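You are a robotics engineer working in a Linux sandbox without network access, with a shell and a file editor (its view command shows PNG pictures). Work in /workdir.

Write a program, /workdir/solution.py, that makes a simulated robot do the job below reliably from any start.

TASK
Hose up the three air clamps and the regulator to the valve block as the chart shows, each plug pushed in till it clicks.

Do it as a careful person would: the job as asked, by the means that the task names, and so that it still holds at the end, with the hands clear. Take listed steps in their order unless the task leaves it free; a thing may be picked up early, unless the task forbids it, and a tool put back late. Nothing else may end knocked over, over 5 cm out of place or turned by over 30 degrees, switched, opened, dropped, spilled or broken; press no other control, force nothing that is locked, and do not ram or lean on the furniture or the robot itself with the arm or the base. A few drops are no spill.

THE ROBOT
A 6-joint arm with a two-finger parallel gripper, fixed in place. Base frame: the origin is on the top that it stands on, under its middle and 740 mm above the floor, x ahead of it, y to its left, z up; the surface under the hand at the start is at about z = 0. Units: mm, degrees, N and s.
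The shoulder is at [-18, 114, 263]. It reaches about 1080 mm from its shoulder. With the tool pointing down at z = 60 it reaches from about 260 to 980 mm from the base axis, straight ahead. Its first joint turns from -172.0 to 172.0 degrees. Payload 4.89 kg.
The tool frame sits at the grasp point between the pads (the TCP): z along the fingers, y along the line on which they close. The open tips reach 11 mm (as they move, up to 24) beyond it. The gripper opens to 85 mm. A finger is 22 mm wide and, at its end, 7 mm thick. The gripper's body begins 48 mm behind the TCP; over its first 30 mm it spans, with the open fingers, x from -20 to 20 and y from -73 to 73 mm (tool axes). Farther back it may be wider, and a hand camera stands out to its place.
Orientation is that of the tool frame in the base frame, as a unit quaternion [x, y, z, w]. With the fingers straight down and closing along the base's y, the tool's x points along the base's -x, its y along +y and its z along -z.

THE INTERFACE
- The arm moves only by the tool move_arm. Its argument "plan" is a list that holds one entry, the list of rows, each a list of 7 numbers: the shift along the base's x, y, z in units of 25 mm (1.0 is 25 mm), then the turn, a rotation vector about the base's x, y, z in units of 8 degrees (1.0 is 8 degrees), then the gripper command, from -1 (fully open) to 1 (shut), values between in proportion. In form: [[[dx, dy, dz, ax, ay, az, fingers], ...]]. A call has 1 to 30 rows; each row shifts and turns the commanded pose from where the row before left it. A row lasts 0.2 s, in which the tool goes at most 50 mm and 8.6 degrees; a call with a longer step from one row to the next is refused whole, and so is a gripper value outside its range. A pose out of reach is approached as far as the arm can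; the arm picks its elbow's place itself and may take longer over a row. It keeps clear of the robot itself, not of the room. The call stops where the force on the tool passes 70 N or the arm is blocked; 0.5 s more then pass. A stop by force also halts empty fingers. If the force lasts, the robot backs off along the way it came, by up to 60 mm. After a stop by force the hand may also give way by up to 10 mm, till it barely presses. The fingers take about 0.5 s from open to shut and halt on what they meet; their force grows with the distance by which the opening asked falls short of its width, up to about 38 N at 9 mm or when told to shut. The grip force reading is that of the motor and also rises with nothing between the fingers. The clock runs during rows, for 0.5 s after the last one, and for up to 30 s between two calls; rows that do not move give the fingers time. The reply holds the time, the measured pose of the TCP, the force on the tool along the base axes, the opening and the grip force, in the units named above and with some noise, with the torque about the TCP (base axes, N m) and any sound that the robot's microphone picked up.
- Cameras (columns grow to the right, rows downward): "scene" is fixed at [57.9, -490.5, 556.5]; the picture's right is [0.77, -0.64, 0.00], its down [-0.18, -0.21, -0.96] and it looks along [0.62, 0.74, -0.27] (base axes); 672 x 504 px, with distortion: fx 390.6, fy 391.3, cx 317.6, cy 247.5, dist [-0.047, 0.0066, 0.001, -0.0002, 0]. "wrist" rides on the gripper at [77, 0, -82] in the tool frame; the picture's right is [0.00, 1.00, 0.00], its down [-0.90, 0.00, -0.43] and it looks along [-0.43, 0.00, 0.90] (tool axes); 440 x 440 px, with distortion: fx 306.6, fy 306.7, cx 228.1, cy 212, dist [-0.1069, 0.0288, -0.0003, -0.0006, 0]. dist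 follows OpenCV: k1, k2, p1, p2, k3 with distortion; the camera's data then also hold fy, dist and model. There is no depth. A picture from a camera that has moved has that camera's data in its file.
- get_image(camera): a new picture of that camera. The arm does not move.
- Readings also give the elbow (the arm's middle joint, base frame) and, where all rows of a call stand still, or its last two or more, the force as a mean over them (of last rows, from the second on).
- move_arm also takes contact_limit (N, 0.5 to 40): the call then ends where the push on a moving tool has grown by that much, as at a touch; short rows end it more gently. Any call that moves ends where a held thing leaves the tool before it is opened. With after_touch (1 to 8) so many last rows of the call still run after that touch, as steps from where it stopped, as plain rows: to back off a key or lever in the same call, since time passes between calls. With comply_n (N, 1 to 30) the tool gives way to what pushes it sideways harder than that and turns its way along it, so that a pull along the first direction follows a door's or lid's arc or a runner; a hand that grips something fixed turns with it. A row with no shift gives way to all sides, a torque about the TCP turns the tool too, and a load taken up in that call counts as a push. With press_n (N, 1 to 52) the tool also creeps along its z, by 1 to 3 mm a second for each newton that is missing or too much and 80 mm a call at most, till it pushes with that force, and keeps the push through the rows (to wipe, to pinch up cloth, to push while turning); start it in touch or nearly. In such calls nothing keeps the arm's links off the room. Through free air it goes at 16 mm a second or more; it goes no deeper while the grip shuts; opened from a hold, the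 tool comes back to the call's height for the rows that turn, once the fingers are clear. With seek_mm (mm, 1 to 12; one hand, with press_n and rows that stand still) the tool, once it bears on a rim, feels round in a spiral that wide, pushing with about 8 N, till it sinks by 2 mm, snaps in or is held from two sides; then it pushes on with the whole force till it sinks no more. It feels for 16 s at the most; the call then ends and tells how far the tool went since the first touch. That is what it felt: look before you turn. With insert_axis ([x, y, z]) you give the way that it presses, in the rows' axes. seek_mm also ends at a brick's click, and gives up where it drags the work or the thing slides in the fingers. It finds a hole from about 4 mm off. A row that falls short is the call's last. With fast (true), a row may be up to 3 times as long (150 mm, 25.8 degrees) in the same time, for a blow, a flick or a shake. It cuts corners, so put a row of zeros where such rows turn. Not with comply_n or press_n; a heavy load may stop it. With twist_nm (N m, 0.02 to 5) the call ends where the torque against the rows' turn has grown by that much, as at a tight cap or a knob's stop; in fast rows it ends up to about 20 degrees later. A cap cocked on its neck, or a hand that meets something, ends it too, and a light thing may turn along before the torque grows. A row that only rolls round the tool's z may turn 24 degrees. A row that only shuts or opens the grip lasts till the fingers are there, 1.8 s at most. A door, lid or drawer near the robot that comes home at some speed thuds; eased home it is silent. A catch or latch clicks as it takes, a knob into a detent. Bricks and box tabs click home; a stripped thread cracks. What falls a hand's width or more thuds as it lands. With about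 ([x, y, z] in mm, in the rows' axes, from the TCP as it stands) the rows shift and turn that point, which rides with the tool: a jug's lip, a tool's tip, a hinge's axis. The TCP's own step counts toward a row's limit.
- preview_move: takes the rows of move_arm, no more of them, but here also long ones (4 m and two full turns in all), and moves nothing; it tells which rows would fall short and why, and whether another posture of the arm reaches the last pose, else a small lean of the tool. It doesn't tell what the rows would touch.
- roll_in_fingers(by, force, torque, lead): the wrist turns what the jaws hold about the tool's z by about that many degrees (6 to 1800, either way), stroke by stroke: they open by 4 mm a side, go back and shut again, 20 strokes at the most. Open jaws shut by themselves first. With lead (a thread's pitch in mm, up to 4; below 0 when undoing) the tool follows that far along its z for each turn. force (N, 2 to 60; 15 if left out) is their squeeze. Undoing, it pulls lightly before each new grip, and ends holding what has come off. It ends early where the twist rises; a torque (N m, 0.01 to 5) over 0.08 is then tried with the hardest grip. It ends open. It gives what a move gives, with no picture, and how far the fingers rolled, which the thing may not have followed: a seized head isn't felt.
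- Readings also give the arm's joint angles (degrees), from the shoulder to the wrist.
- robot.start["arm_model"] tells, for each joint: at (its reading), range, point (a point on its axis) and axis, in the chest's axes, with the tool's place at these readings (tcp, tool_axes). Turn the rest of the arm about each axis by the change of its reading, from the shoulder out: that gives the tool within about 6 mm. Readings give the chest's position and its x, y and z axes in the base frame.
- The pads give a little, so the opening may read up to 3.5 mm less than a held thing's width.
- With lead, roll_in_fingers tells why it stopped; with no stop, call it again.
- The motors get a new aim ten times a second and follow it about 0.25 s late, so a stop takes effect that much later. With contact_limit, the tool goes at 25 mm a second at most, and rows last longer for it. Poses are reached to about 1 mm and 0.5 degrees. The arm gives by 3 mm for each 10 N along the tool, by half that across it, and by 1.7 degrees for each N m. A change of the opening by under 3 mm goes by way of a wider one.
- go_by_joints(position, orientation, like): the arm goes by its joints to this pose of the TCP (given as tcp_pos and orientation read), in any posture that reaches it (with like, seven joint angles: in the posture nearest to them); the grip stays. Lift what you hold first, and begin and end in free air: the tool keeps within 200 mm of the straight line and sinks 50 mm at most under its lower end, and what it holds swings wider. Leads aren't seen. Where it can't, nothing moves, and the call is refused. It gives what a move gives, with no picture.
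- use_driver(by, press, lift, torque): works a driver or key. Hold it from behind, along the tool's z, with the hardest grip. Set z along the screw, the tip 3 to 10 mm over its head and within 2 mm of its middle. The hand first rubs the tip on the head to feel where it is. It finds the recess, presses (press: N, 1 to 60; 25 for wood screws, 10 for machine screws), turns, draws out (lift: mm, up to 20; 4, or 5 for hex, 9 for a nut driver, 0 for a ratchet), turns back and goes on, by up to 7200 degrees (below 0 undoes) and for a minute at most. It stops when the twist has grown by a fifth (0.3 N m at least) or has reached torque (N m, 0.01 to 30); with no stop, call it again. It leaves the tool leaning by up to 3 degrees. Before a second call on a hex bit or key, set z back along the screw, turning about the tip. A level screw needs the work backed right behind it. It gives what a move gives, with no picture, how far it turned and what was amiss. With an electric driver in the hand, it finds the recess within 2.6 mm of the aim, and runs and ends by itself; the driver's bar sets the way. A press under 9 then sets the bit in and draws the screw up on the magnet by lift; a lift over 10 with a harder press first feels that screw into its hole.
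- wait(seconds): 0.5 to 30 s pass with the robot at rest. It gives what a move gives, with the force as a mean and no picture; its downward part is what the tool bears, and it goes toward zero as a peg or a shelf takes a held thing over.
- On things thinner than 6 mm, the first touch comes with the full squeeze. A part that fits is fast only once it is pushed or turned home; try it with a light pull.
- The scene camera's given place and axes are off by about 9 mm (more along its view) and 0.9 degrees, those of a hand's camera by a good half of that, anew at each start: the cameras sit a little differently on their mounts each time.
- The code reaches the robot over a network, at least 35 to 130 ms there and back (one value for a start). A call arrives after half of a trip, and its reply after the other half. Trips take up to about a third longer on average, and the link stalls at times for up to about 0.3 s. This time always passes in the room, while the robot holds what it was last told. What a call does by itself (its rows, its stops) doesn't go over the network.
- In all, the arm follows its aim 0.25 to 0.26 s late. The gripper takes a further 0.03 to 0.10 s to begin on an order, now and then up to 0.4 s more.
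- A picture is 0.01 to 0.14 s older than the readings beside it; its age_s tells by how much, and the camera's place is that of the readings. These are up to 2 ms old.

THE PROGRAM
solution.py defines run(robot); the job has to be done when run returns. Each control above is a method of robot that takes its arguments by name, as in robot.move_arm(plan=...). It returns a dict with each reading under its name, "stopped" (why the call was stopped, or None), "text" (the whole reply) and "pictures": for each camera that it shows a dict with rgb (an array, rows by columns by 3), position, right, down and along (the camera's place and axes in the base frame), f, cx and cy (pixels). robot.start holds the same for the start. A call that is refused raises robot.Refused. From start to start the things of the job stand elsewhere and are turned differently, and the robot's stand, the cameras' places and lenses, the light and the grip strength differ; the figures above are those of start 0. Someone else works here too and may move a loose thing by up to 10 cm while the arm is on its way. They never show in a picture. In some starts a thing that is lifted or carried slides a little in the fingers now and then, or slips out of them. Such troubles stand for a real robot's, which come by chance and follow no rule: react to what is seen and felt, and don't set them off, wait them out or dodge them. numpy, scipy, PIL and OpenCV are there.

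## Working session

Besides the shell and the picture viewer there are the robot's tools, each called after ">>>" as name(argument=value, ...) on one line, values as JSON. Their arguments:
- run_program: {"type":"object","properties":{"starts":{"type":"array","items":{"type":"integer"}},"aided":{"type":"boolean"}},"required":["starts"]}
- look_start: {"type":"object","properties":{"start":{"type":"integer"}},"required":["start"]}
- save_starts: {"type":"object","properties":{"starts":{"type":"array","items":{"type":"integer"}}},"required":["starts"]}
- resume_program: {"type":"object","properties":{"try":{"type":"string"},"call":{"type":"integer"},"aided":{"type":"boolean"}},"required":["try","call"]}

Start 0 reads:
clock: 0.0
tcp_pos: [409.6, 403.3, 341.3]
orientation: [0.001, 1.0, 0.0, 0.0]
ft_force: [-0.4, -0.7, 0.1]
wrist_torque: [-0.03, 0.04, -0.01]
opening: 85.1
grasp_force: 0.0
joint angles: [34.6, 5.2, 0.0, 100.0, 105.2, 90.0, 34.6]
elbow: [90.2, 28.7, 686.0]
chest position: [-0.2, -0.0, 262.9]
chest axes: [[1.0, -0.0002, 0.0], [0.0002, 1.0, 0.0], [0.0, 0.0, 1.0]]
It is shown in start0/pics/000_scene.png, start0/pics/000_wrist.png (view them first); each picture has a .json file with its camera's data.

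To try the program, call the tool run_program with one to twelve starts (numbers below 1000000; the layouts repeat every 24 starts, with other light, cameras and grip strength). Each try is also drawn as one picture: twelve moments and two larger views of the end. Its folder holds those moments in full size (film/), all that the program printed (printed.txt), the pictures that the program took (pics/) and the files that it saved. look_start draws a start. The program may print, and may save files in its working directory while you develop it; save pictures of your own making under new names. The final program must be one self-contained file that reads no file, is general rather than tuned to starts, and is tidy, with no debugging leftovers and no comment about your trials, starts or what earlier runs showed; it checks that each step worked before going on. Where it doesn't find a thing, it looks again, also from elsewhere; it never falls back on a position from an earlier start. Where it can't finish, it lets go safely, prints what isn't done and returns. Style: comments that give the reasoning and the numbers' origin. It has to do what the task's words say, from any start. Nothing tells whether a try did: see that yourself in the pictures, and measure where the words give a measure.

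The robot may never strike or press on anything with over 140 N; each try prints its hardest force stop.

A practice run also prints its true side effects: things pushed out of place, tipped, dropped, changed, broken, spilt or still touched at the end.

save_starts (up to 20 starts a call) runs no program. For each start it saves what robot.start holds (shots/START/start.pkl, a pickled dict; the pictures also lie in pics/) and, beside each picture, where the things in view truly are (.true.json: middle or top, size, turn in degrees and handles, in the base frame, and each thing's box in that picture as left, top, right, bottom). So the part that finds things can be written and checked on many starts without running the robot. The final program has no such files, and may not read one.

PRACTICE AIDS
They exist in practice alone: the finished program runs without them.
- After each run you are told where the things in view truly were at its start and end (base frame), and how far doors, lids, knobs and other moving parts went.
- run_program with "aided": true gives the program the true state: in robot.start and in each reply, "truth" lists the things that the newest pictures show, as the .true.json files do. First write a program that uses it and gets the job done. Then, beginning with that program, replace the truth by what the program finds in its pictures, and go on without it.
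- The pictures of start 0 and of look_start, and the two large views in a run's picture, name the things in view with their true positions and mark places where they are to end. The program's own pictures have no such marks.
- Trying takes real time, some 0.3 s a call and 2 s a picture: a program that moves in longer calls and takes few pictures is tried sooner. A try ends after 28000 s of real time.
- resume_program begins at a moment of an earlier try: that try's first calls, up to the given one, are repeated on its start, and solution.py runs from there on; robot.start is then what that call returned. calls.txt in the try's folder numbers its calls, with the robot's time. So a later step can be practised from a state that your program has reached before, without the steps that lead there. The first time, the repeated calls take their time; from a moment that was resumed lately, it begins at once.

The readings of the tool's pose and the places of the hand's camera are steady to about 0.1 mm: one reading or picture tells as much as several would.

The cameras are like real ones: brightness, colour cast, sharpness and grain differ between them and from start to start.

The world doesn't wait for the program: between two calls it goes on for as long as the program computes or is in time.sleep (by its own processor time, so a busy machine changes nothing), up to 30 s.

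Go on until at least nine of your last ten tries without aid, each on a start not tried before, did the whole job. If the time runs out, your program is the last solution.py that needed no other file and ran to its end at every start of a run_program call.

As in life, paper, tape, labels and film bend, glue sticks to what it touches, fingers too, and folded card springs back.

```bash
cd /workdir; ls -laR . | head -50; cat start0/pics/*.json; nproc; free -g; python3 -c "import cv2, scipy, numpy; print(cv2.__version__, scipy.__version__, numpy.__version__)"; pip list 2>/dev/null
```

```text
.:
total 16
drwxr-xr-x  4 agent agent 4096 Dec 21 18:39 .
drwxr-xr-x 22 root  root  4096 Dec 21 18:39 ..
drwxr-xr-x  2 agent agent 4096 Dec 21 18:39 pics
drwxr-xr-x  3 agent agent 4096 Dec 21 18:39 start0

./pics:
total 8
drwxr-xr-x 2 agent agent 4096 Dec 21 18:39 .
drwxr-xr-x 4 agent agent 4096 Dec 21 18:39 ..

./start0:
total 12
drwxr-xr-x 3 agent agent 4096 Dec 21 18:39 .
drwxr-xr-x 4 agent agent 4096 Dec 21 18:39 ..
drwxr-xr-x 2 agent agent 4096 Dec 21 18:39 pics

./start0/pics:
total 720
drwxr-xr-x 2 agent agent   4096 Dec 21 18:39 .
drwxr-xr-x 3 agent agent   4096 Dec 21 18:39 ..
-rw-r--r-- 1 agent agent    270 Jan  1  1970 000_scene.json
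-rw-r--r-- 1 agent agent 473497 Jan  1  1970 000_scene.png
-rw-r--r-- 1 agent agent    270 Jan  1  1970 000_wrist.json
-rw-r--r-- 1 agent agent 245188 Jan  1  1970 000_wrist.png
{"position": [57.9, -490.5, 556.5], "right": [0.7675, -0.641, 0.0], "down": [-0.1761, -0.2109, -0.9615], "along": [0.6164, 0.738, -0.2748], "f": 390.6, "cx": 317.6, "cy": 247.5, "fy": 391.3, "dist": [-0.047, 0.0066, 0.001, -0.0002, 0], "model": "radial", "age_s": 0.116}{"position": [333.3, 403.2, 421.8], "right": [0.0007, 1.0, 0.0013], "down": [0.902, -0.0013, 0.4318], "along": [0.4318, 0.0008, -0.902], "f": 306.6, "cx": 228.1, "cy": 212.0, "fy": 306.7, "dist": [-0.1069, 0.0288, -0.0003, -0.0006, 0], "model": "radial", "age_s": 0.016}2
               total        used        free      shared  buff/cache   available
Mem:               3           0           3           0           0           3
Swap:              0           0           0
4.12.0 1.16.1 2.3.5
```

View /workdir/start0/pics/000_scene.png

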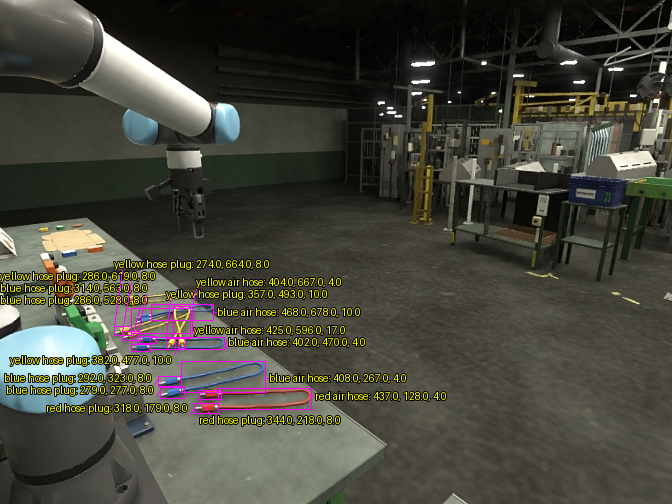

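View /workdir/start0/pics/000_wrist.png

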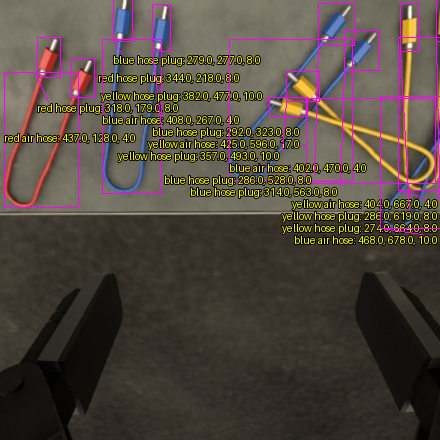

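>>> save_starts(starts=[0,1,2,3,4,5,6,7,8,9,10,11])

```text
shots/0: start.pkl, pics/000_scene.true.json, pics/000_wrist.true.json
shots/1: start.pkl, pics/000_scene.true.json, pics/000_wrist.true.json
shots/2: start.pkl, pics/000_scene.true.json, pics/000_wrist.true.json
shots/3: start.pkl, pics/000_scene.true.json, pics/000_wrist.true.json
start 4: the simulator could not run this start; take another
shots/5: start.pkl, pics/000_scene.true.json, pics/000_wrist.true.json
shots/6: start.pkl, pics/000_scene.true.json, pics/000_wrist.true.json
shots/7: start.pkl, pics/000_scene.true.json, pics/000_wrist.true.json
shots/8: start.pkl, pics/000_scene.true.json, pics/000_wrist.true.json
shots/9: start.pkl, pics/000_scene.true.json, pics/000_wrist.true.json
shots/10: start.pkl, pics/000_scene.true.json, pics/000_wrist.true.json
shots/11: start.pkl, pics/000_scene.true.json, pics/000_wrist.true.json
```

>>> look_start(start=1)

```text
clock: 0.0
tcp_pos: [566.7, -21.0, 339.9]
orientation: [0.0, 1.0, 0.0, 0.0]
ft_force: [0.2, -0.6, 0.1]
wrist_torque: [-0.01, 0.0, 0.02]
opening: 85.3
grasp_force: 0.1
joint angles: [-17.7, 1.6, 0.0, 104.1, 105.7, 90.0, -17.7]
elbow: [75.3, 3.5, 688.2]
chest position: [-0.0, -0.0, 263.0]
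chest axes: [[1.0, 0.0, 0.0], [0.0, 1.0, 0.0], [0.0, 0.0, 1.0]]
pictures: runs/002_start1/pics/000_scene.png, runs/002_start1/pics/000_wrist.png
```

View /workdir/runs/002_start1/pics/000_scene.png

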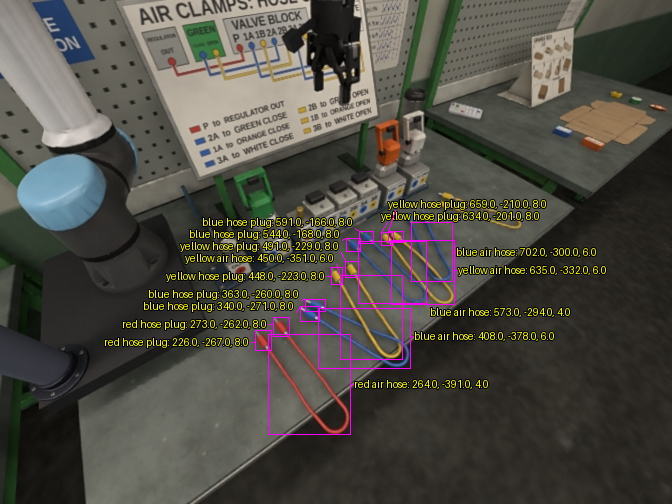

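View /workdir/runs/002_start1/pics/000_wrist.png

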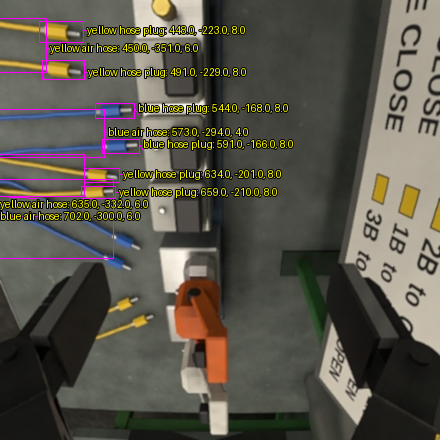

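```bash
cd /workdir; ls -R shots/1; cat shots/1/pics/000_scene.true.json; echo; cat shots/1/pics/000_wrist.true.json; python3 -c "
import pickle
d=pickle.load(open('shots/1/start.pkl','rb'))
for k,v in d.items():
    if k!='pictures': print(k, v)
    else:
        for c in v: print(c,{a:b for a,b in v[c].items() if a!='rgb'})
"
```

```text
shots/1:
pics
start.pkl

shots/1/pics:
000_scene.json
000_scene.png
000_scene.true.json
000_wrist.json
000_wrist.png
000_wrist.true.json
{"time_s": 0.0, "things": [{"name": "red air hose", "centre": [264.0, -391.0, 4.0], "corners": [[257.0, -480.0, 3.0], [291.0, -478.0, 3.0], [275.0, -285.0, 8.0], [228.0, -290.0, 8.0]], "top_z": 8.0, "box": [268, 334, 350, 434]}, {"name": "red hose plug", "centre": [226.0, -267.0, 8.0], "size": [17.0, 15.0, 50.0], "yaw": 6.0, "tilt": 90, "foot_top_z": [0.0, 15.0], "box": [255, 330, 271, 350]}, {"name": "red hose plug", "centre": [273.0, -262.0, 8.0], "size": [17.0, 15.0, 50.0], "yaw": 6.0, "tilt": 90, "foot_top_z": [0.0, 15.0], "box": [273, 317, 289, 336]}, {"name": "blue air hose", "centre": [408.0, -378.0, 6.0], "corners": [[433.0, -464.0, 8.0], [462.0, -450.0, 10.0], [374.0, -279.0, 8.0], [349.0, -292.0, 8.0]], "top_z": 10.0, "box": [318, 308, 410, 368]}, {"name": "blue hose plug", "centre": [340.0, -271.0, 8.0], "size": [17.0, 15.0, 50.0], "yaw": 22.0, "tilt": 90, "foot_top_z": [0.0, 15.0], "box": [300, 306, 319, 321]}, {"name": "blue hose plug", "centre": [363.0, -260.0, 8.0], "size": [17.0, 15.0, 50.0], "yaw": 31.0, "tilt": 90, "foot_top_z": [0.0, 15.0], "box": [305, 299, 325, 311]}, {"name": "yellow air hose", "centre": [450.0, -351.0, 6.0], "corners": [[452.0, -442.0, 4.0], [488.0, -252.0, 8.0], [444.0, -246.0, 8.0], [421.0, -436.0, 8.0]], "top_z": 10.0, "box": [340, 275, 402, 359]}, {"name":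 "yellow hose plug", "centre": [448.0, -223.0, 8.0], "size": [17.0, 15.0, 50.0], "yaw": -9.0, "tilt": 89, "foot_top_z": [-1.0, 17.0], "box": [331, 267, 342, 284]}, {"name": "yellow hose plug", "centre": [491.0, -229.0, 8.0], "size": [17.0, 15.0, 50.0], "yaw": -9.0, "tilt": 90, "foot_top_z": [0.0, 16.0], "box": [345, 261, 358, 277]}, {"name": "blue air hose", "centre": [573.0, -294.0, 4.0], "corners": [[560.0, -383.0, 3.0], [597.0, -376.0, 3.0], [592.0, -189.0, 8.0], [545.0, -191.0, 8.0]], "top_z": 8.0, "box": [358, 241, 426, 303]}, {"name": "blue hose plug", "centre": [544.0, -168.0, 8.0], "size": [17.0, 15.0, 50.0], "yaw": 2.0, "tilt": 90, "foot_top_z": [0.0, 15.0], "box": [346, 238, 360, 251]}, {"name": "blue hose plug", "centre": [591.0, -166.0, 8.0], "size": [17.0, 15.0, 50.0], "yaw": 2.0, "tilt": 90, "foot_top_z": [0.0, 15.0], "box": [359, 231, 373, 243]}, {"name": "yellow air hose", "centre": [635.0, -332.0, 6.0], "corners": [[644.0, -419.0, 3.0], [660.0, -233.0, 10.0], [631.0, -224.0, 8.0], [606.0, -415.0, 3.0]], "top_z": 10.0, "box": [391, 240, 454, 304]}, {"name": "yellow hose plug", "centre": [634.0, -201.0, 8.0], "size": [17.0, 15.0, 50.0], "yaw": -8.0, "tilt": 90, "foot_top_z": [0.0, 15.0], "box": [381, 232, 393, 245]}, {"name": "yellow hose plug", "centre": [659.0, -210.0, 8.0], "size": [17.0, 15.0, 50.0], "yaw": 2.0, "tilt": 86, "foot_top_z": [-1.0, 17.0], "box": [388, 231, 403, 242]}, {"name": "blue air hose", "centre": [702.0, -300.0, 6.0], "corners": [[671.0, -384.0, 12.0], [775.0, -221.0, 7.0], [734.0, -200.0, 8.0], [644.0, -369.0, 9.0]], "top_z": 12.0, "box": [411, 222, 452, 281]}]}
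{"time_s": 0.0, "things": [{"name": "red air hose", "centre": [264.0, -391.0, 4.0], "corners": [[257.0, -480.0, 3.0], [291.0, -478.0, 3.0], [275.0, -285.0, 8.0], [228.0, -290.0, 8.0]], "top_z": 8.0}, {"name": "red hose plug", "centre": [226.0, -267.0, 8.0], "size": [17.0, 15.0, 50.0], "yaw": 6.0, "tilt": 90, "foot_top_z": [0.0, 15.0]}, {"name": "red hose plug", "centre": [273.0, -262.0, 8.0], "size": [17.0, 15.0, 50.0], "yaw": 6.0, "tilt": 90, "foot_top_z": [0.0, 15.0]}, {"name": "blue air hose", "centre": [408.0, -378.0, 6.0], "corners": [[433.0, -464.0, 8.0], [462.0, -450.0, 10.0], [374.0, -279.0, 8.0], [349.0, -292.0, 8.0]], "top_z": 10.0}, {"name": "blue hose plug", "centre": [340.0, -271.0, 8.0], "size": [17.0, 15.0, 50.0], "yaw": 22.0, "tilt": 90, "foot_top_z": [0.0, 15.0]}, {"name": "blue hose plug", "centre": [363.0, -260.0, 8.0], "size": [17.0, 15.0, 50.0], "yaw": 31.0, "tilt": 90, "foot_top_z": [0.0, 15.0]}, {"name": "yellow air hose", "centre": [450.0, -351.0, 6.0], "corners": [[452.0, -442.0, 4.0], [488.0, -252.0, 8.0], [444.0, -246.0, 8.0], [421.0, -436.0, 8.0]], "top_z": 10.0, "box": [-7, 18, 46, 72]}, {"name": "yellow hose plug", "centre": [448.0, -223.0, 8.0], "size": [17.0, 15.0, 50.0], "yaw": -9.0, "tilt": 89, "foot_top_z": [-1.0, 17.0], "box": [39, 21, 83, 42]}, {"name": "yellow hose plug", "centre": [491.0, -229.0, 8.0], "size": [17.0, 15.0, 50.0], "yaw": -9.0, "tilt": 90, "foot_top_z": [0.0, 16.0], "box": [42, 60, 84, 79]}, {"name": "blue air hose", "centre": [573.0, -294.0, 4.0], "corners": [[560.0, -383.0, 3.0], [597.0, -376.0, 3.0], [592.0, -189.0, 8.0], [545.0, -191.0, 8.0]], "top_z": 8.0, "box": [-10, 109, 104, 157]}, {"name": "blue hose plug", "centre": [544.0, -168.0, 8.0], "size": [17.0, 15.0, 50.0], "yaw": 2.0, "tilt": 90, "foot_top_z": [0.0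, 15.0], "box": [95, 103, 134, 118]}, {"name": "blue hose plug", "centre": [591.0, -166.0, 8.0], "size": [17.0, 15.0, 50.0], "yaw": 2.0, "tilt": 90, "foot_top_z": [0.0, 15.0], "box": [102, 139, 139, 153]}, {"name": "yellow air hose", "centre": [635.0, -332.0, 6.0], "corners": [[644.0, -419.0, 3.0], [660.0, -233.0, 10.0], [631.0, -224.0, 8.0], [606.0, -415.0, 3.0]], "top_z": 10.0, "box": [-10, 154, 84, 196]}, {"name": "yellow hose plug", "centre": [634.0, -201.0, 8.0], "size": [17.0, 15.0, 50.0], "yaw": -8.0, "tilt": 90, "foot_top_z": [0.0, 15.0], "box": [84, 168, 119, 182]}, {"name": "yellow hose plug", "centre": [659.0, -210.0, 8.0], "size": [17.0, 15.0, 50.0], "yaw": 2.0, "tilt": 86, "foot_top_z": [-1.0, 17.0], "box": [81, 186, 115, 198]}, {"name": "blue air hose", "centre": [702.0, -300.0, 6.0], "corners": [[671.0, -384.0, 12.0], [775.0, -221.0, 7.0], [734.0, -200.0, 8.0], [644.0, -369.0, 9.0]], "top_z": 12.0, "box": [-10, 179, 113, 258]}]}stopped None
text clock: 0.0
tcp_pos: [566.7, -21.0, 339.9]
orientation: [0.0, 1.0, 0.0, 0.0]
ft_force: [0.2, -0.6, 0.1]
wrist_torque: [-0.01, 0.0, 0.02]
opening: 85.3
grasp_force: 0.1
joint angles: [-17.7, 1.6, 0.0, 104.1, 105.7, 90.0, -17.7]
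elbow: [75.3, 3.5, 688.2]
chest position: [-0.0, -0.0, 263.0]
chest axes: [[1.0, 0.0, 0.0], [0.0, 1.0, 0.0], [0.0, 0.0, 1.0]]
clock 0.0
tcp_pos [566.7, -21.0, 339.9]
orientation [0.0, 1.0, 0.0, 0.0]
ft_force [0.2, -0.6, 0.1]
wrist_torque [-0.01, 0.0, 0.02]
opening 85.3
grasp_force 0.1
joint angles [-17.7, 1.6, 0.0, 104.1, 105.7, 90.0, -17.7]
elbow [75.3, 3.5, 688.2]
chest position [-0.0, -0.0, 263.0]
chest axes [[1.0, 0.0, 0.0], [0.0, 1.0, 0.0], [0.0, 0.0, 1.0]]
scene {'position': array([ 224.5, -493.2,  550.1]), 'right': array([ 0.8347, -0.5507,  0.    ]), 'down': array([-0.4242, -0.643 , -0.6376]), 'along': array([ 0.3512,  0.5322, -0.7703]), 'f': 261.9, 'cx': 317.6, 'cy': 247.5, 'fy': 262.4, 'dist': array([-0.047 ,  0.0066,  0.001 , -0.0002,  0.    ]), 'model': 'radial', 'age_s': 0.051}
wrist {'position': array([489.6, -21.6, 420.5]), 'right': array([5.e-04, 1.e+00, 5.e-04]), 'down': array([ 9.028e-01, -8.000e-04,  4.302e-01]), 'along': array([ 4.302e-01,  3.000e-04, -9.028e-01]), 'f': 306.6, 'cx': 228.1, 'cy': 212.0, 'fy': 306.7, 'dist': array([-0.1069,  0.0288, -0.0003, -0.0006,  0.    ]), 'model': 'radial', 'age_s': 0.045}
arm_model {'at': [-17.7, 1.57, 0.0, 104.09, 105.66, 90.0, -17.7], 'range': [[-170.0, 170.0], [-95.0, 112.0], [0.0, 0.0], [2.0, 164.0], [-66.0, 273.0], [-170.0, 170.0], [-175.0, 175.0]], 'point': [[60.0, 0.0, 0.0], [102.0, 131.5, 0.0], [102.0, 131.5, 0.0], [73.3, 3.1, 424.9], [432.8, -111.7, 319.0], [471.4, 9.3, 319.0], [566.7, -21.1, 219.0]], 'axis': [[0.0, 0.0, 1.0], [0.3041, 0.9526, 0.0], [0.0, 0.0, 0.0], [0.3041, 0.9526, 0.0], [-0.3041, -0.9526, 0.0], [-0.9526, 0.3041, 0.0], [0.0, 0.0, -1.0]], 'slides': [False, False, False, False, False, False, False], 'tcp': [566.7, -21.1, 77.0], 'tool_axes': [[-1.0, 0.0, 0.0], [0.0, 1.0, 0.0], [0.0, 0.0, -1.0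]]}
```

>>> save_starts(starts=[12,13,14,15,16,17,18,19,20,21,22,23,28])

```text
shots/12: start.pkl, pics/000_scene.true.json, pics/000_wrist.true.json
shots/13: start.pkl, pics/000_scene.true.json, pics/000_wrist.true.json
shots/14: start.pkl, pics/000_scene.true.json, pics/000_wrist.true.json
shots/15: start.pkl, pics/000_scene.true.json, pics/000_wrist.true.json
shots/16: start.pkl, pics/000_scene.true.json, pics/000_wrist.true.json
shots/17: start.pkl, pics/000_scene.true.json, pics/000_wrist.true.json
shots/18: start.pkl, pics/000_scene.true.json, pics/000_wrist.true.json
shots/19: start.pkl, pics/000_scene.true.json, pics/000_wrist.true.json
shots/20: start.pkl, pics/000_scene.true.json, pics/000_wrist.true.json
shots/21: start.pkl, pics/000_scene.true.json, pics/000_wrist.true.json
shots/22: start.pkl, pics/000_scene.true.json, pics/000_wrist.true.json
shots/23: start.pkl, pics/000_scene.true.json, pics/000_wrist.true.json
shots/28: start.pkl, pics/000_scene.true.json, pics/000_wrist.true.json
```

```bash
cd /workdir; mkdir -p dev; cat > dev/mont.py <<'E'
import cv2,sys,numpy as np
def mont(ims,cols,out,scale=1):
    h=max(i.shape[0] for i in ims);w=max(i.shape[1] for i in ims)
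    rows=(len(ims)+cols-1)//cols
    M=np.zeros((rows*h,cols*w,3),np.uint8)
    for k,i in enumerate(ims):
        if i.ndim==2: i=cv2.cvtColor(i,cv2.COLOR_GRAY2BGR)
        M[k//cols*h:k//cols*h+i.shape[0],k%cols*w:k%cols*w+i.shape[1]]=i
    if scale!=1: M=cv2.resize(M,None,fx=scale,fy=scale,interpolation=cv2.INTER_CUBIC if scale>1 else cv2.INTER_AREA)
    cv2.imwrite(out,M)
if __name__=='__main__':
    out,cols,scale=sys.argv[1],int(sys.argv[2]),float(sys.argv[3])
    ims=[]
    for f in sys.argv[4:]:
        i=cv2.imread(f)
        if i is None: continue
        cv2.putText(i,'/'.join(f.split('/')[-3::2])[-28:],(3,14),0,0.45,(0,255,255),1); ims.append(i)
    mont(ims,cols,out,scale)
E
python3 dev/mont.py dev/m1.png 3 1 shots/{1,2,3,5,6,7,8,9,10}/pics/000_scene.png; python3 dev/mont.py dev/m2.png 4 1 shots/{0,1,2,3,5,6,7,8,9,10,11}/pics/000_wrist.png
```

```text
(no output)
```

View /workdir/dev/m1.png

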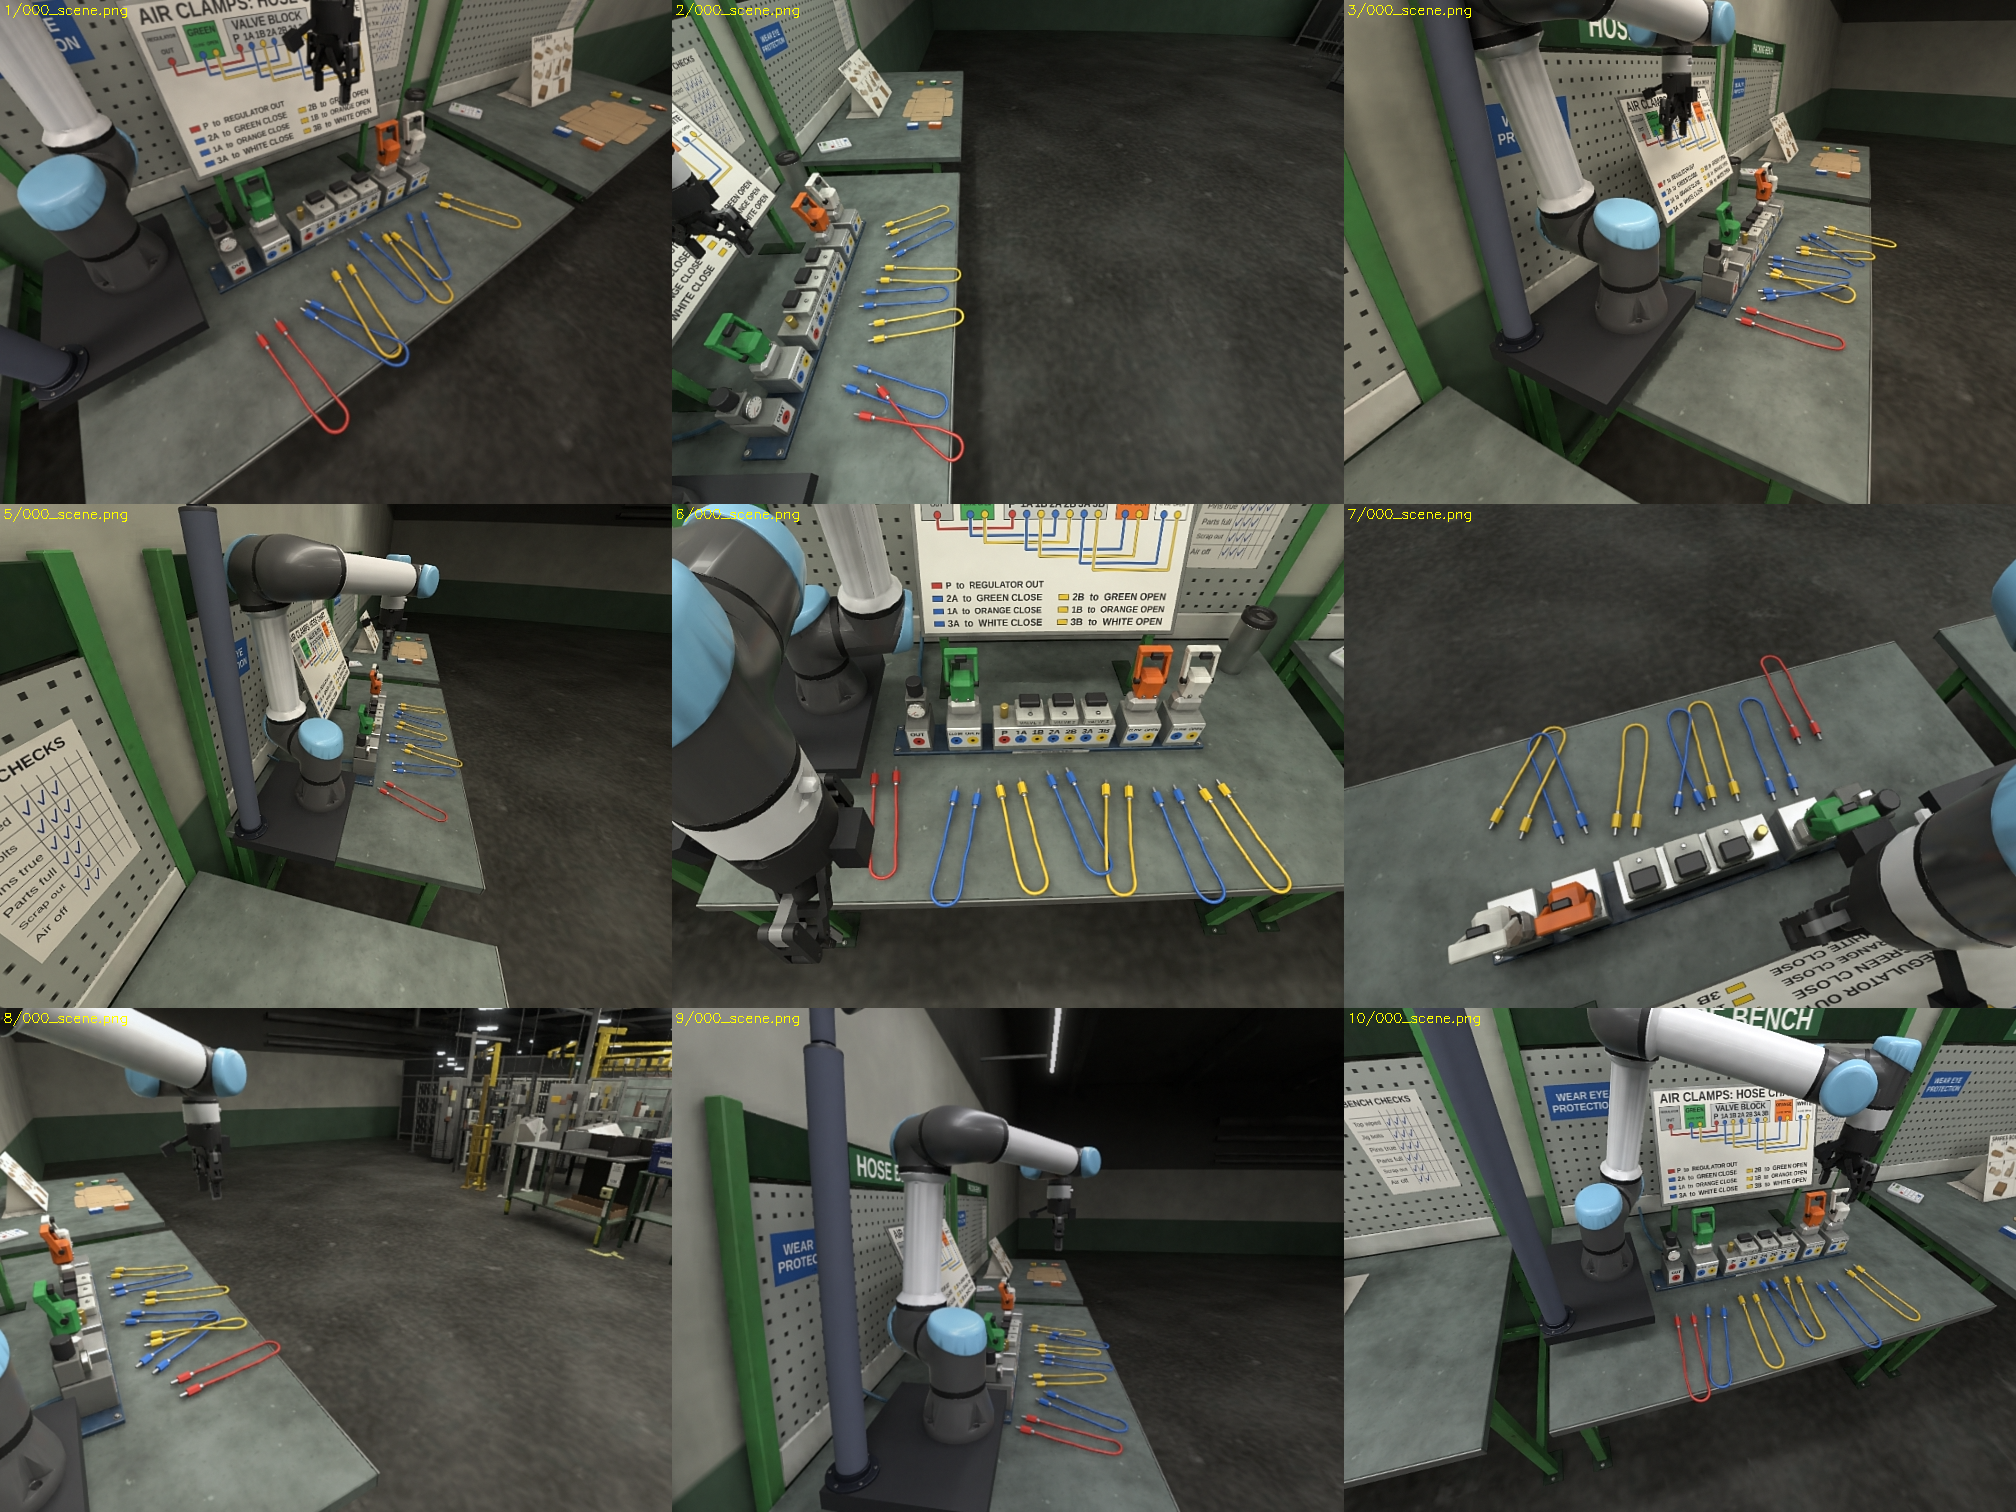

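View /workdir/dev/m2.png

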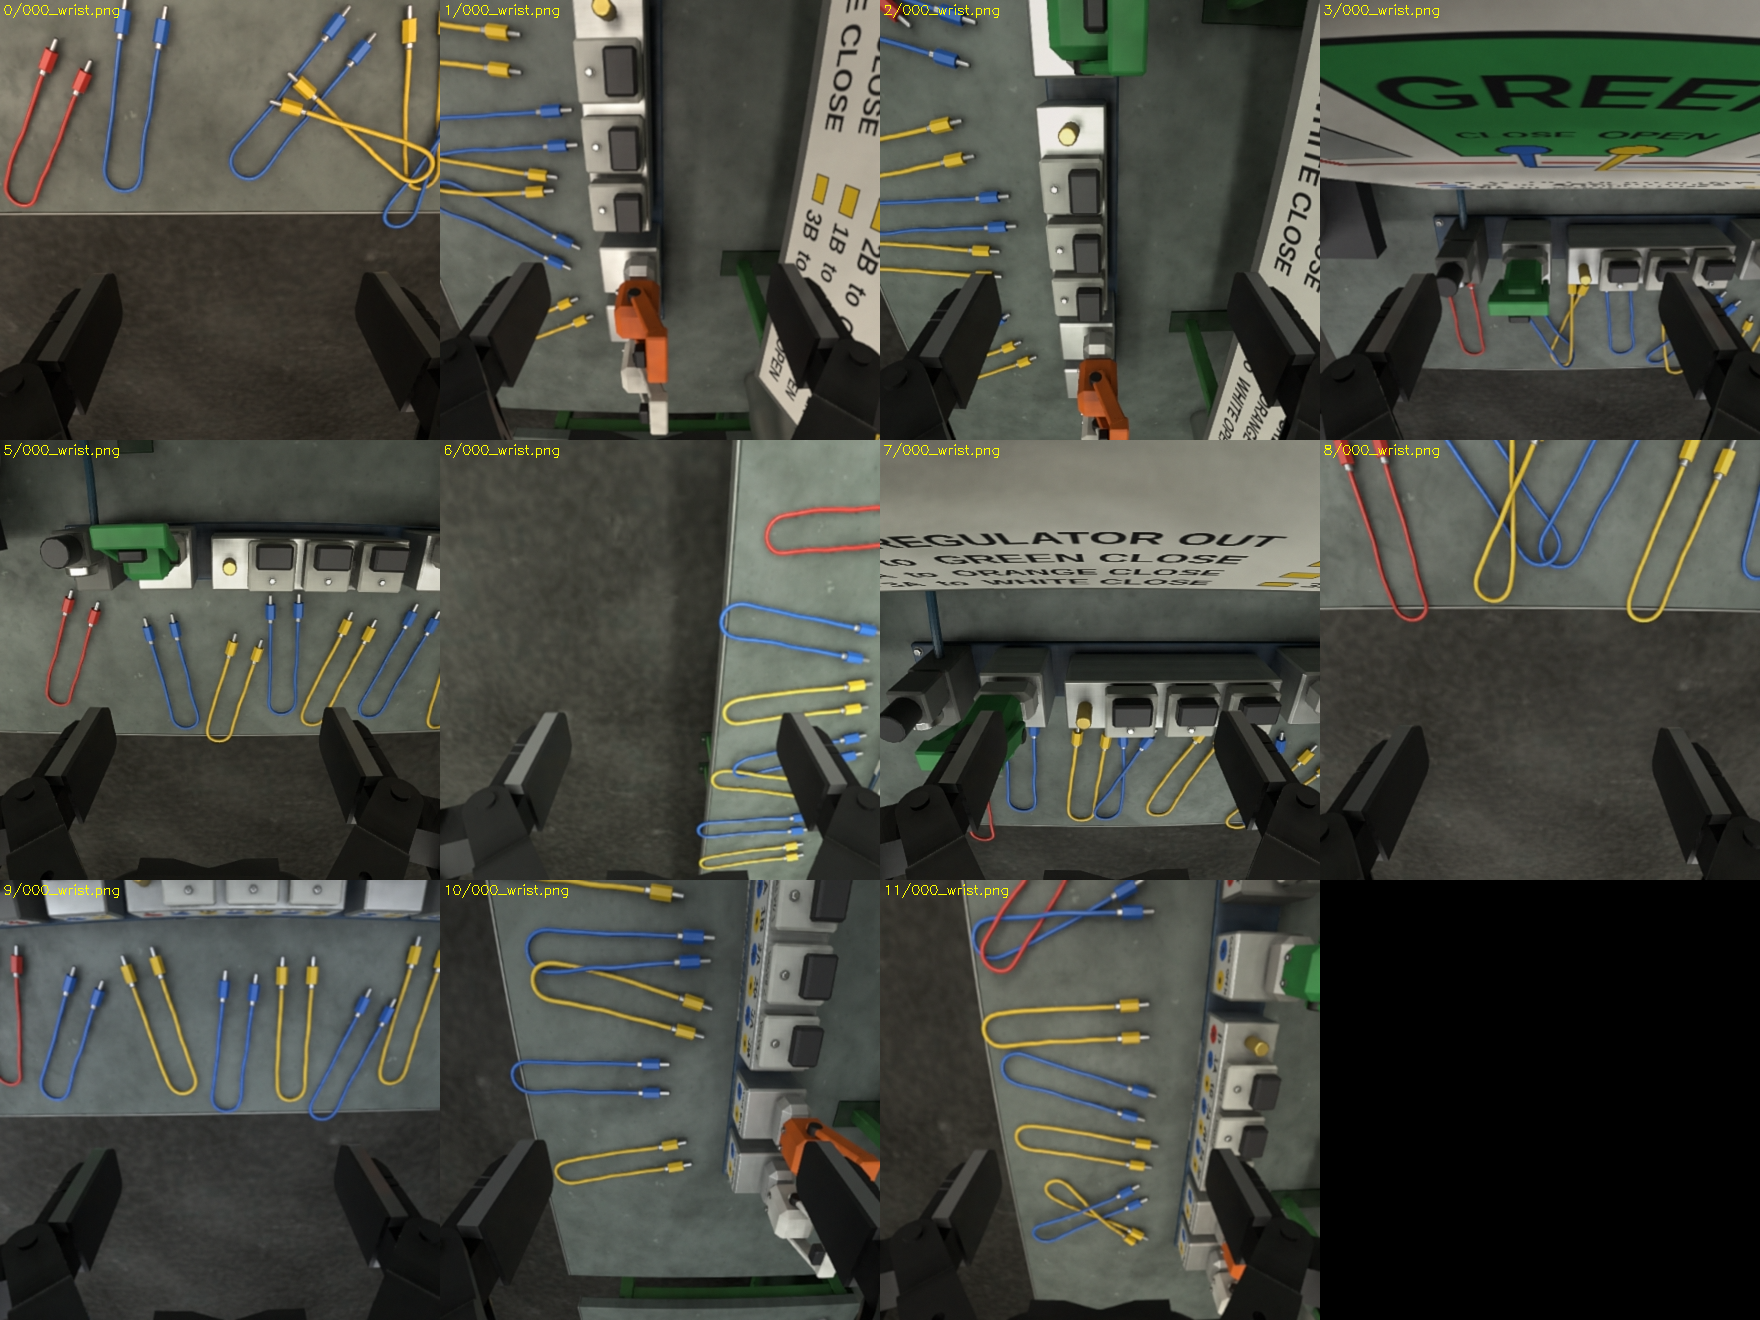

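```bash
cd /workdir; python3 dev/mont.py dev/m1.png 4 0.75 shots/{11,12,13,14,15,16,17,18,19,20,21,22,23,28}/pics/000_scene.png; python3 dev/mont.py dev/m2.png 5 0.8 shots/{12,13,14,15,16,17,18,19,20,21,22,23,28}/pics/000_wrist.png; python3 -c "
import cv2
i=cv2.imread('shots/6/pics/000_scene.png')[0:420,180:640]
cv2.imwrite('dev/z.png',cv2.resize(i,None,fx=3,fy=3,interpolation=cv2.INTER_CUBIC))
import pickle,json,numpy as np
for s in list(range(24))+[28]:
    if s==4: continue
    d=pickle.load(open(f'shots/{s}/start.pkl','rb'))
    t=json.load(open(f'shots/{s}/pics/000_scene.true.json'))['things']
    P=np.array([x['centre'] for x in t if 'plug' in x['name']])
    w=d['pictures']['wrist'];sc=d['pictures']['scene']
    print(s,d['tcp_pos'],d['orientation'],len(P),P.min(0) if len(P) else '',P.max(0) if len(P) else '',w['f'],w['cx'],w['rgb'].shape,w['dist'][:2],sc['position'],sc['f'],set(x['name'] for x in t)-{'red air hose','blue air hose','yellow air hose','red hose plug','blue hose plug','yellow hose plug'})
"
```

```text
0 [409.6, 403.3, 341.3] [0.001, 1.0, 0.0, 0.0] 10 [274. 179.   8.] [382. 664.  10.] 306.6 228.1 (440, 440, 3) [-0.1069  0.0288] [  57.9 -490.5  556.5] 390.6 set()
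1 [566.7, -21.0, 339.9] [0.0, 1.0, 0.0, 0.0] 10 [ 226. -271.    8.] [ 659. -166.    8.] 306.6 228.1 (440, 440, 3) [-0.1069  0.0288] [ 224.5 -493.2  550.1] 261.9 set()
2 [457.9, -36.2, 321.9] [0.0, 1.0, 0.0, 0.0] 10 [ 266. -282.    8.] [ 684. -196.    8.] 306.6 228.1 (440, 440, 3) [-0.1069  0.0288] [  59.1 -500.4  711. ] 309.6 set()
3 [-30.8, 386.8, 394.8] [0.001, 1.0, 0.0, 0.0] 10 [258. 192.   8.] [333. 656.  10.] 306.6 228.1 (440, 440, 3) [-0.1069  0.0288] [ 394.8 -489.9  554.2] 351.0 set()
5 [186.5, 435.9, 410.5] [0.0, 1.0, 0.0, 0.0] 10 [248. 172.   8.] [341. 690.   8.] 306.6 228.1 (440, 440, 3) [-0.1069  0.0288] [ 217.4 -639.7  712.9] 292.9 set()
6 [253.6, -517.7, 331.5] [0.0, 1.0, 0.0, 0.0] 10 [ 158. -232.    8.] [ 703. -171.    8.] 306.6 228.1 (440, 440, 3) [-0.1069  0.0288] [ 400.1 -642.3  709.8] 381.5 set()
7 [35.6, 468.8, 308.6] [0.001, 1.0, 0.0, 0.0] 10 [263. 200.   8.] [366. 660.   9.] 306.6 228.1 (440, 440, 3) [-0.1069  0.0288] [ 55.8 648.2 708.8] 387.8 set()
8 [488.2, 396.8, 340.8] [0.0, 1.0, 0.0, 0.0] 10 [270. 153.   8.] [345. 611.   8.] 306.6 228.1 (440, 440, 3) [-0.1069  0.0288] [ 226.3 -490.   555.1] 388.1 set()
9 [282.2, 485.2, 418.1] [0.001, 1.0, 0.0, 0.0] 10 [197. 116.   8.] [266. 619.   8.] 306.6 228.1 (440, 440, 3) [-0.1069  0.0288] [ 218.2 -637.5  558.2] 340.1 set()
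10 [610.9, -156.5, 362.4] [0.0, 1.0, 0.0, 0.0] 10 [ 224. -191.    8.] [ 656. -122.    8.] 306.6 228.1 (440, 440, 3) [-0.1069  0.0288] [  52.5 -641.   711.3] 294.8 set()
11 [421.8, -203.8, 361.3] [0.001, 1.0, -0.001, -0.001] 10 [ 169. -236.    8.] [ 692. -139.    9.] 306.6 228.1 (440, 440, 3) [-0.1069  0.0288] [  55.6 -491.5  552.3] 289.1 set()
12 [125.3, 457.4, 417.9] [0.001, 1.0, 0.0, 0.0] 10 [216. 131.   8.] [277. 624.   9.] 306.6 228.1 (440, 440, 3) [-0.1069  0.0288] [ 402.4 -489.1  713.8] 308.9 set()
13 [499.3, -121.1, 358.4] [0.0, 1.0, 0.0, 0.0] 10 [ 223. -236.    8.] [ 678. -162.    9.] 306.6 228.1 (440, 440, 3) [-0.1069  0.0288] [ 402.9 -640.7  551.7] 318.7 set()
14 [308.3, 431.2, 348.9] [0.001, 1.0, 0.0, -0.001] 10 [269. 199.   8.] [346. 675.   9.] 306.6 228.1 (440, 440, 3) [-0.1069  0.0288] [  47.2 -640.1  552.4] 307.0 set()
15 [402.6, 390.8, 368.9] [0.001, 1.0, 0.0, 0.0] 10 [271. 283.   8.] [353. 685.   9.] 306.6 228.1 (440, 440, 3) [-0.1069  0.0288] [ 221.7 -487.6  717.6] 330.5 set()
16 [448.4, 166.1, 392.4] [0.0, 1.0, 0.0, 0.0] 10 [234. 156.   8.] [317. 593.  10.] 306.6 228.1 (440, 440, 3) [-0.1069  0.0288] [ 402.8 -638.6  554.9] 343.2 set()
17 [490.5, -46.4, 415.7] [0.0, 1.0, 0.0, 0.0] 10 [ 186. -208.    8.] [ 690. -117.    9.] 306.6 228.1 (440, 440, 3) [-0.1069  0.0288] [  55.7 -640.1  554.2] 298.1 set()
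18 [454.6, 45.5, 334.4] [0.0, 1.0, 0.0, 0.0] 10 [ 192. -215.    8.] [ 701. -119.    9.] 306.6 228.1 (440, 440, 3) [-0.1069  0.0288] [ 224.3 -641.3  551.7] 330.8 set()
19 [406.2, -349.3, 408.6] [0.0, 1.0, 0.0, 0.0] 10 [ 226. -262.    8.] [ 703. -160.    8.] 306.6 228.1 (440, 440, 3) [-0.1069  0.0288] [  57.2 -642.1  553. ] 348.6 set()
20 [375.4, 97.9, 371.6] [0.0, 1.0, 0.0, 0.0] 10 [ 209. -249.    8.] [ 691. -182.    8.] 306.6 228.1 (440, 440, 3) [-0.1069  0.0288] [ 223.8 -493.5  709.8] 338.8 set()
21 [548.4, 56.1, 406.9] [0.0, 1.0, 0.0, 0.0] 10 [ 214. -301.    8.] [ 702. -157.   10.] 306.6 228.1 (440, 440, 3) [-0.1069  0.0288] [  57.8 -494.   551.8] 292.8 set()
22 [390.6, -293.2, 309.9] [0.0, 1.0, 0.0, 0.0] 10 [ 200. -202.    8.] [ 671. -130.    9.] 306.6 228.1 (440, 440, 3) [-0.1069  0.0288] [ 399.8 -641.5  550.5] 334.7 set()
23 [471.6, 168.1, 328.0] [0.0, 1.0, 0.0, 0.0] 10 [171. 171.   8.] [294. 614.   9.] 306.6 228.1 (440, 440, 3) [-0.1069  0.0288] [ 402.  -639.1  553.7] 385.6 set()
28 [-96.1, 375.7, 497.9] [0.001, 1.0, 0.0, 0.0] 10 [258. 179.   8.] [419. 708.   8.] 306.6 228.1 (440, 440, 3) [-0.1069  0.0288] [ 396.7 -490.   712.7] 320.5 set()
```

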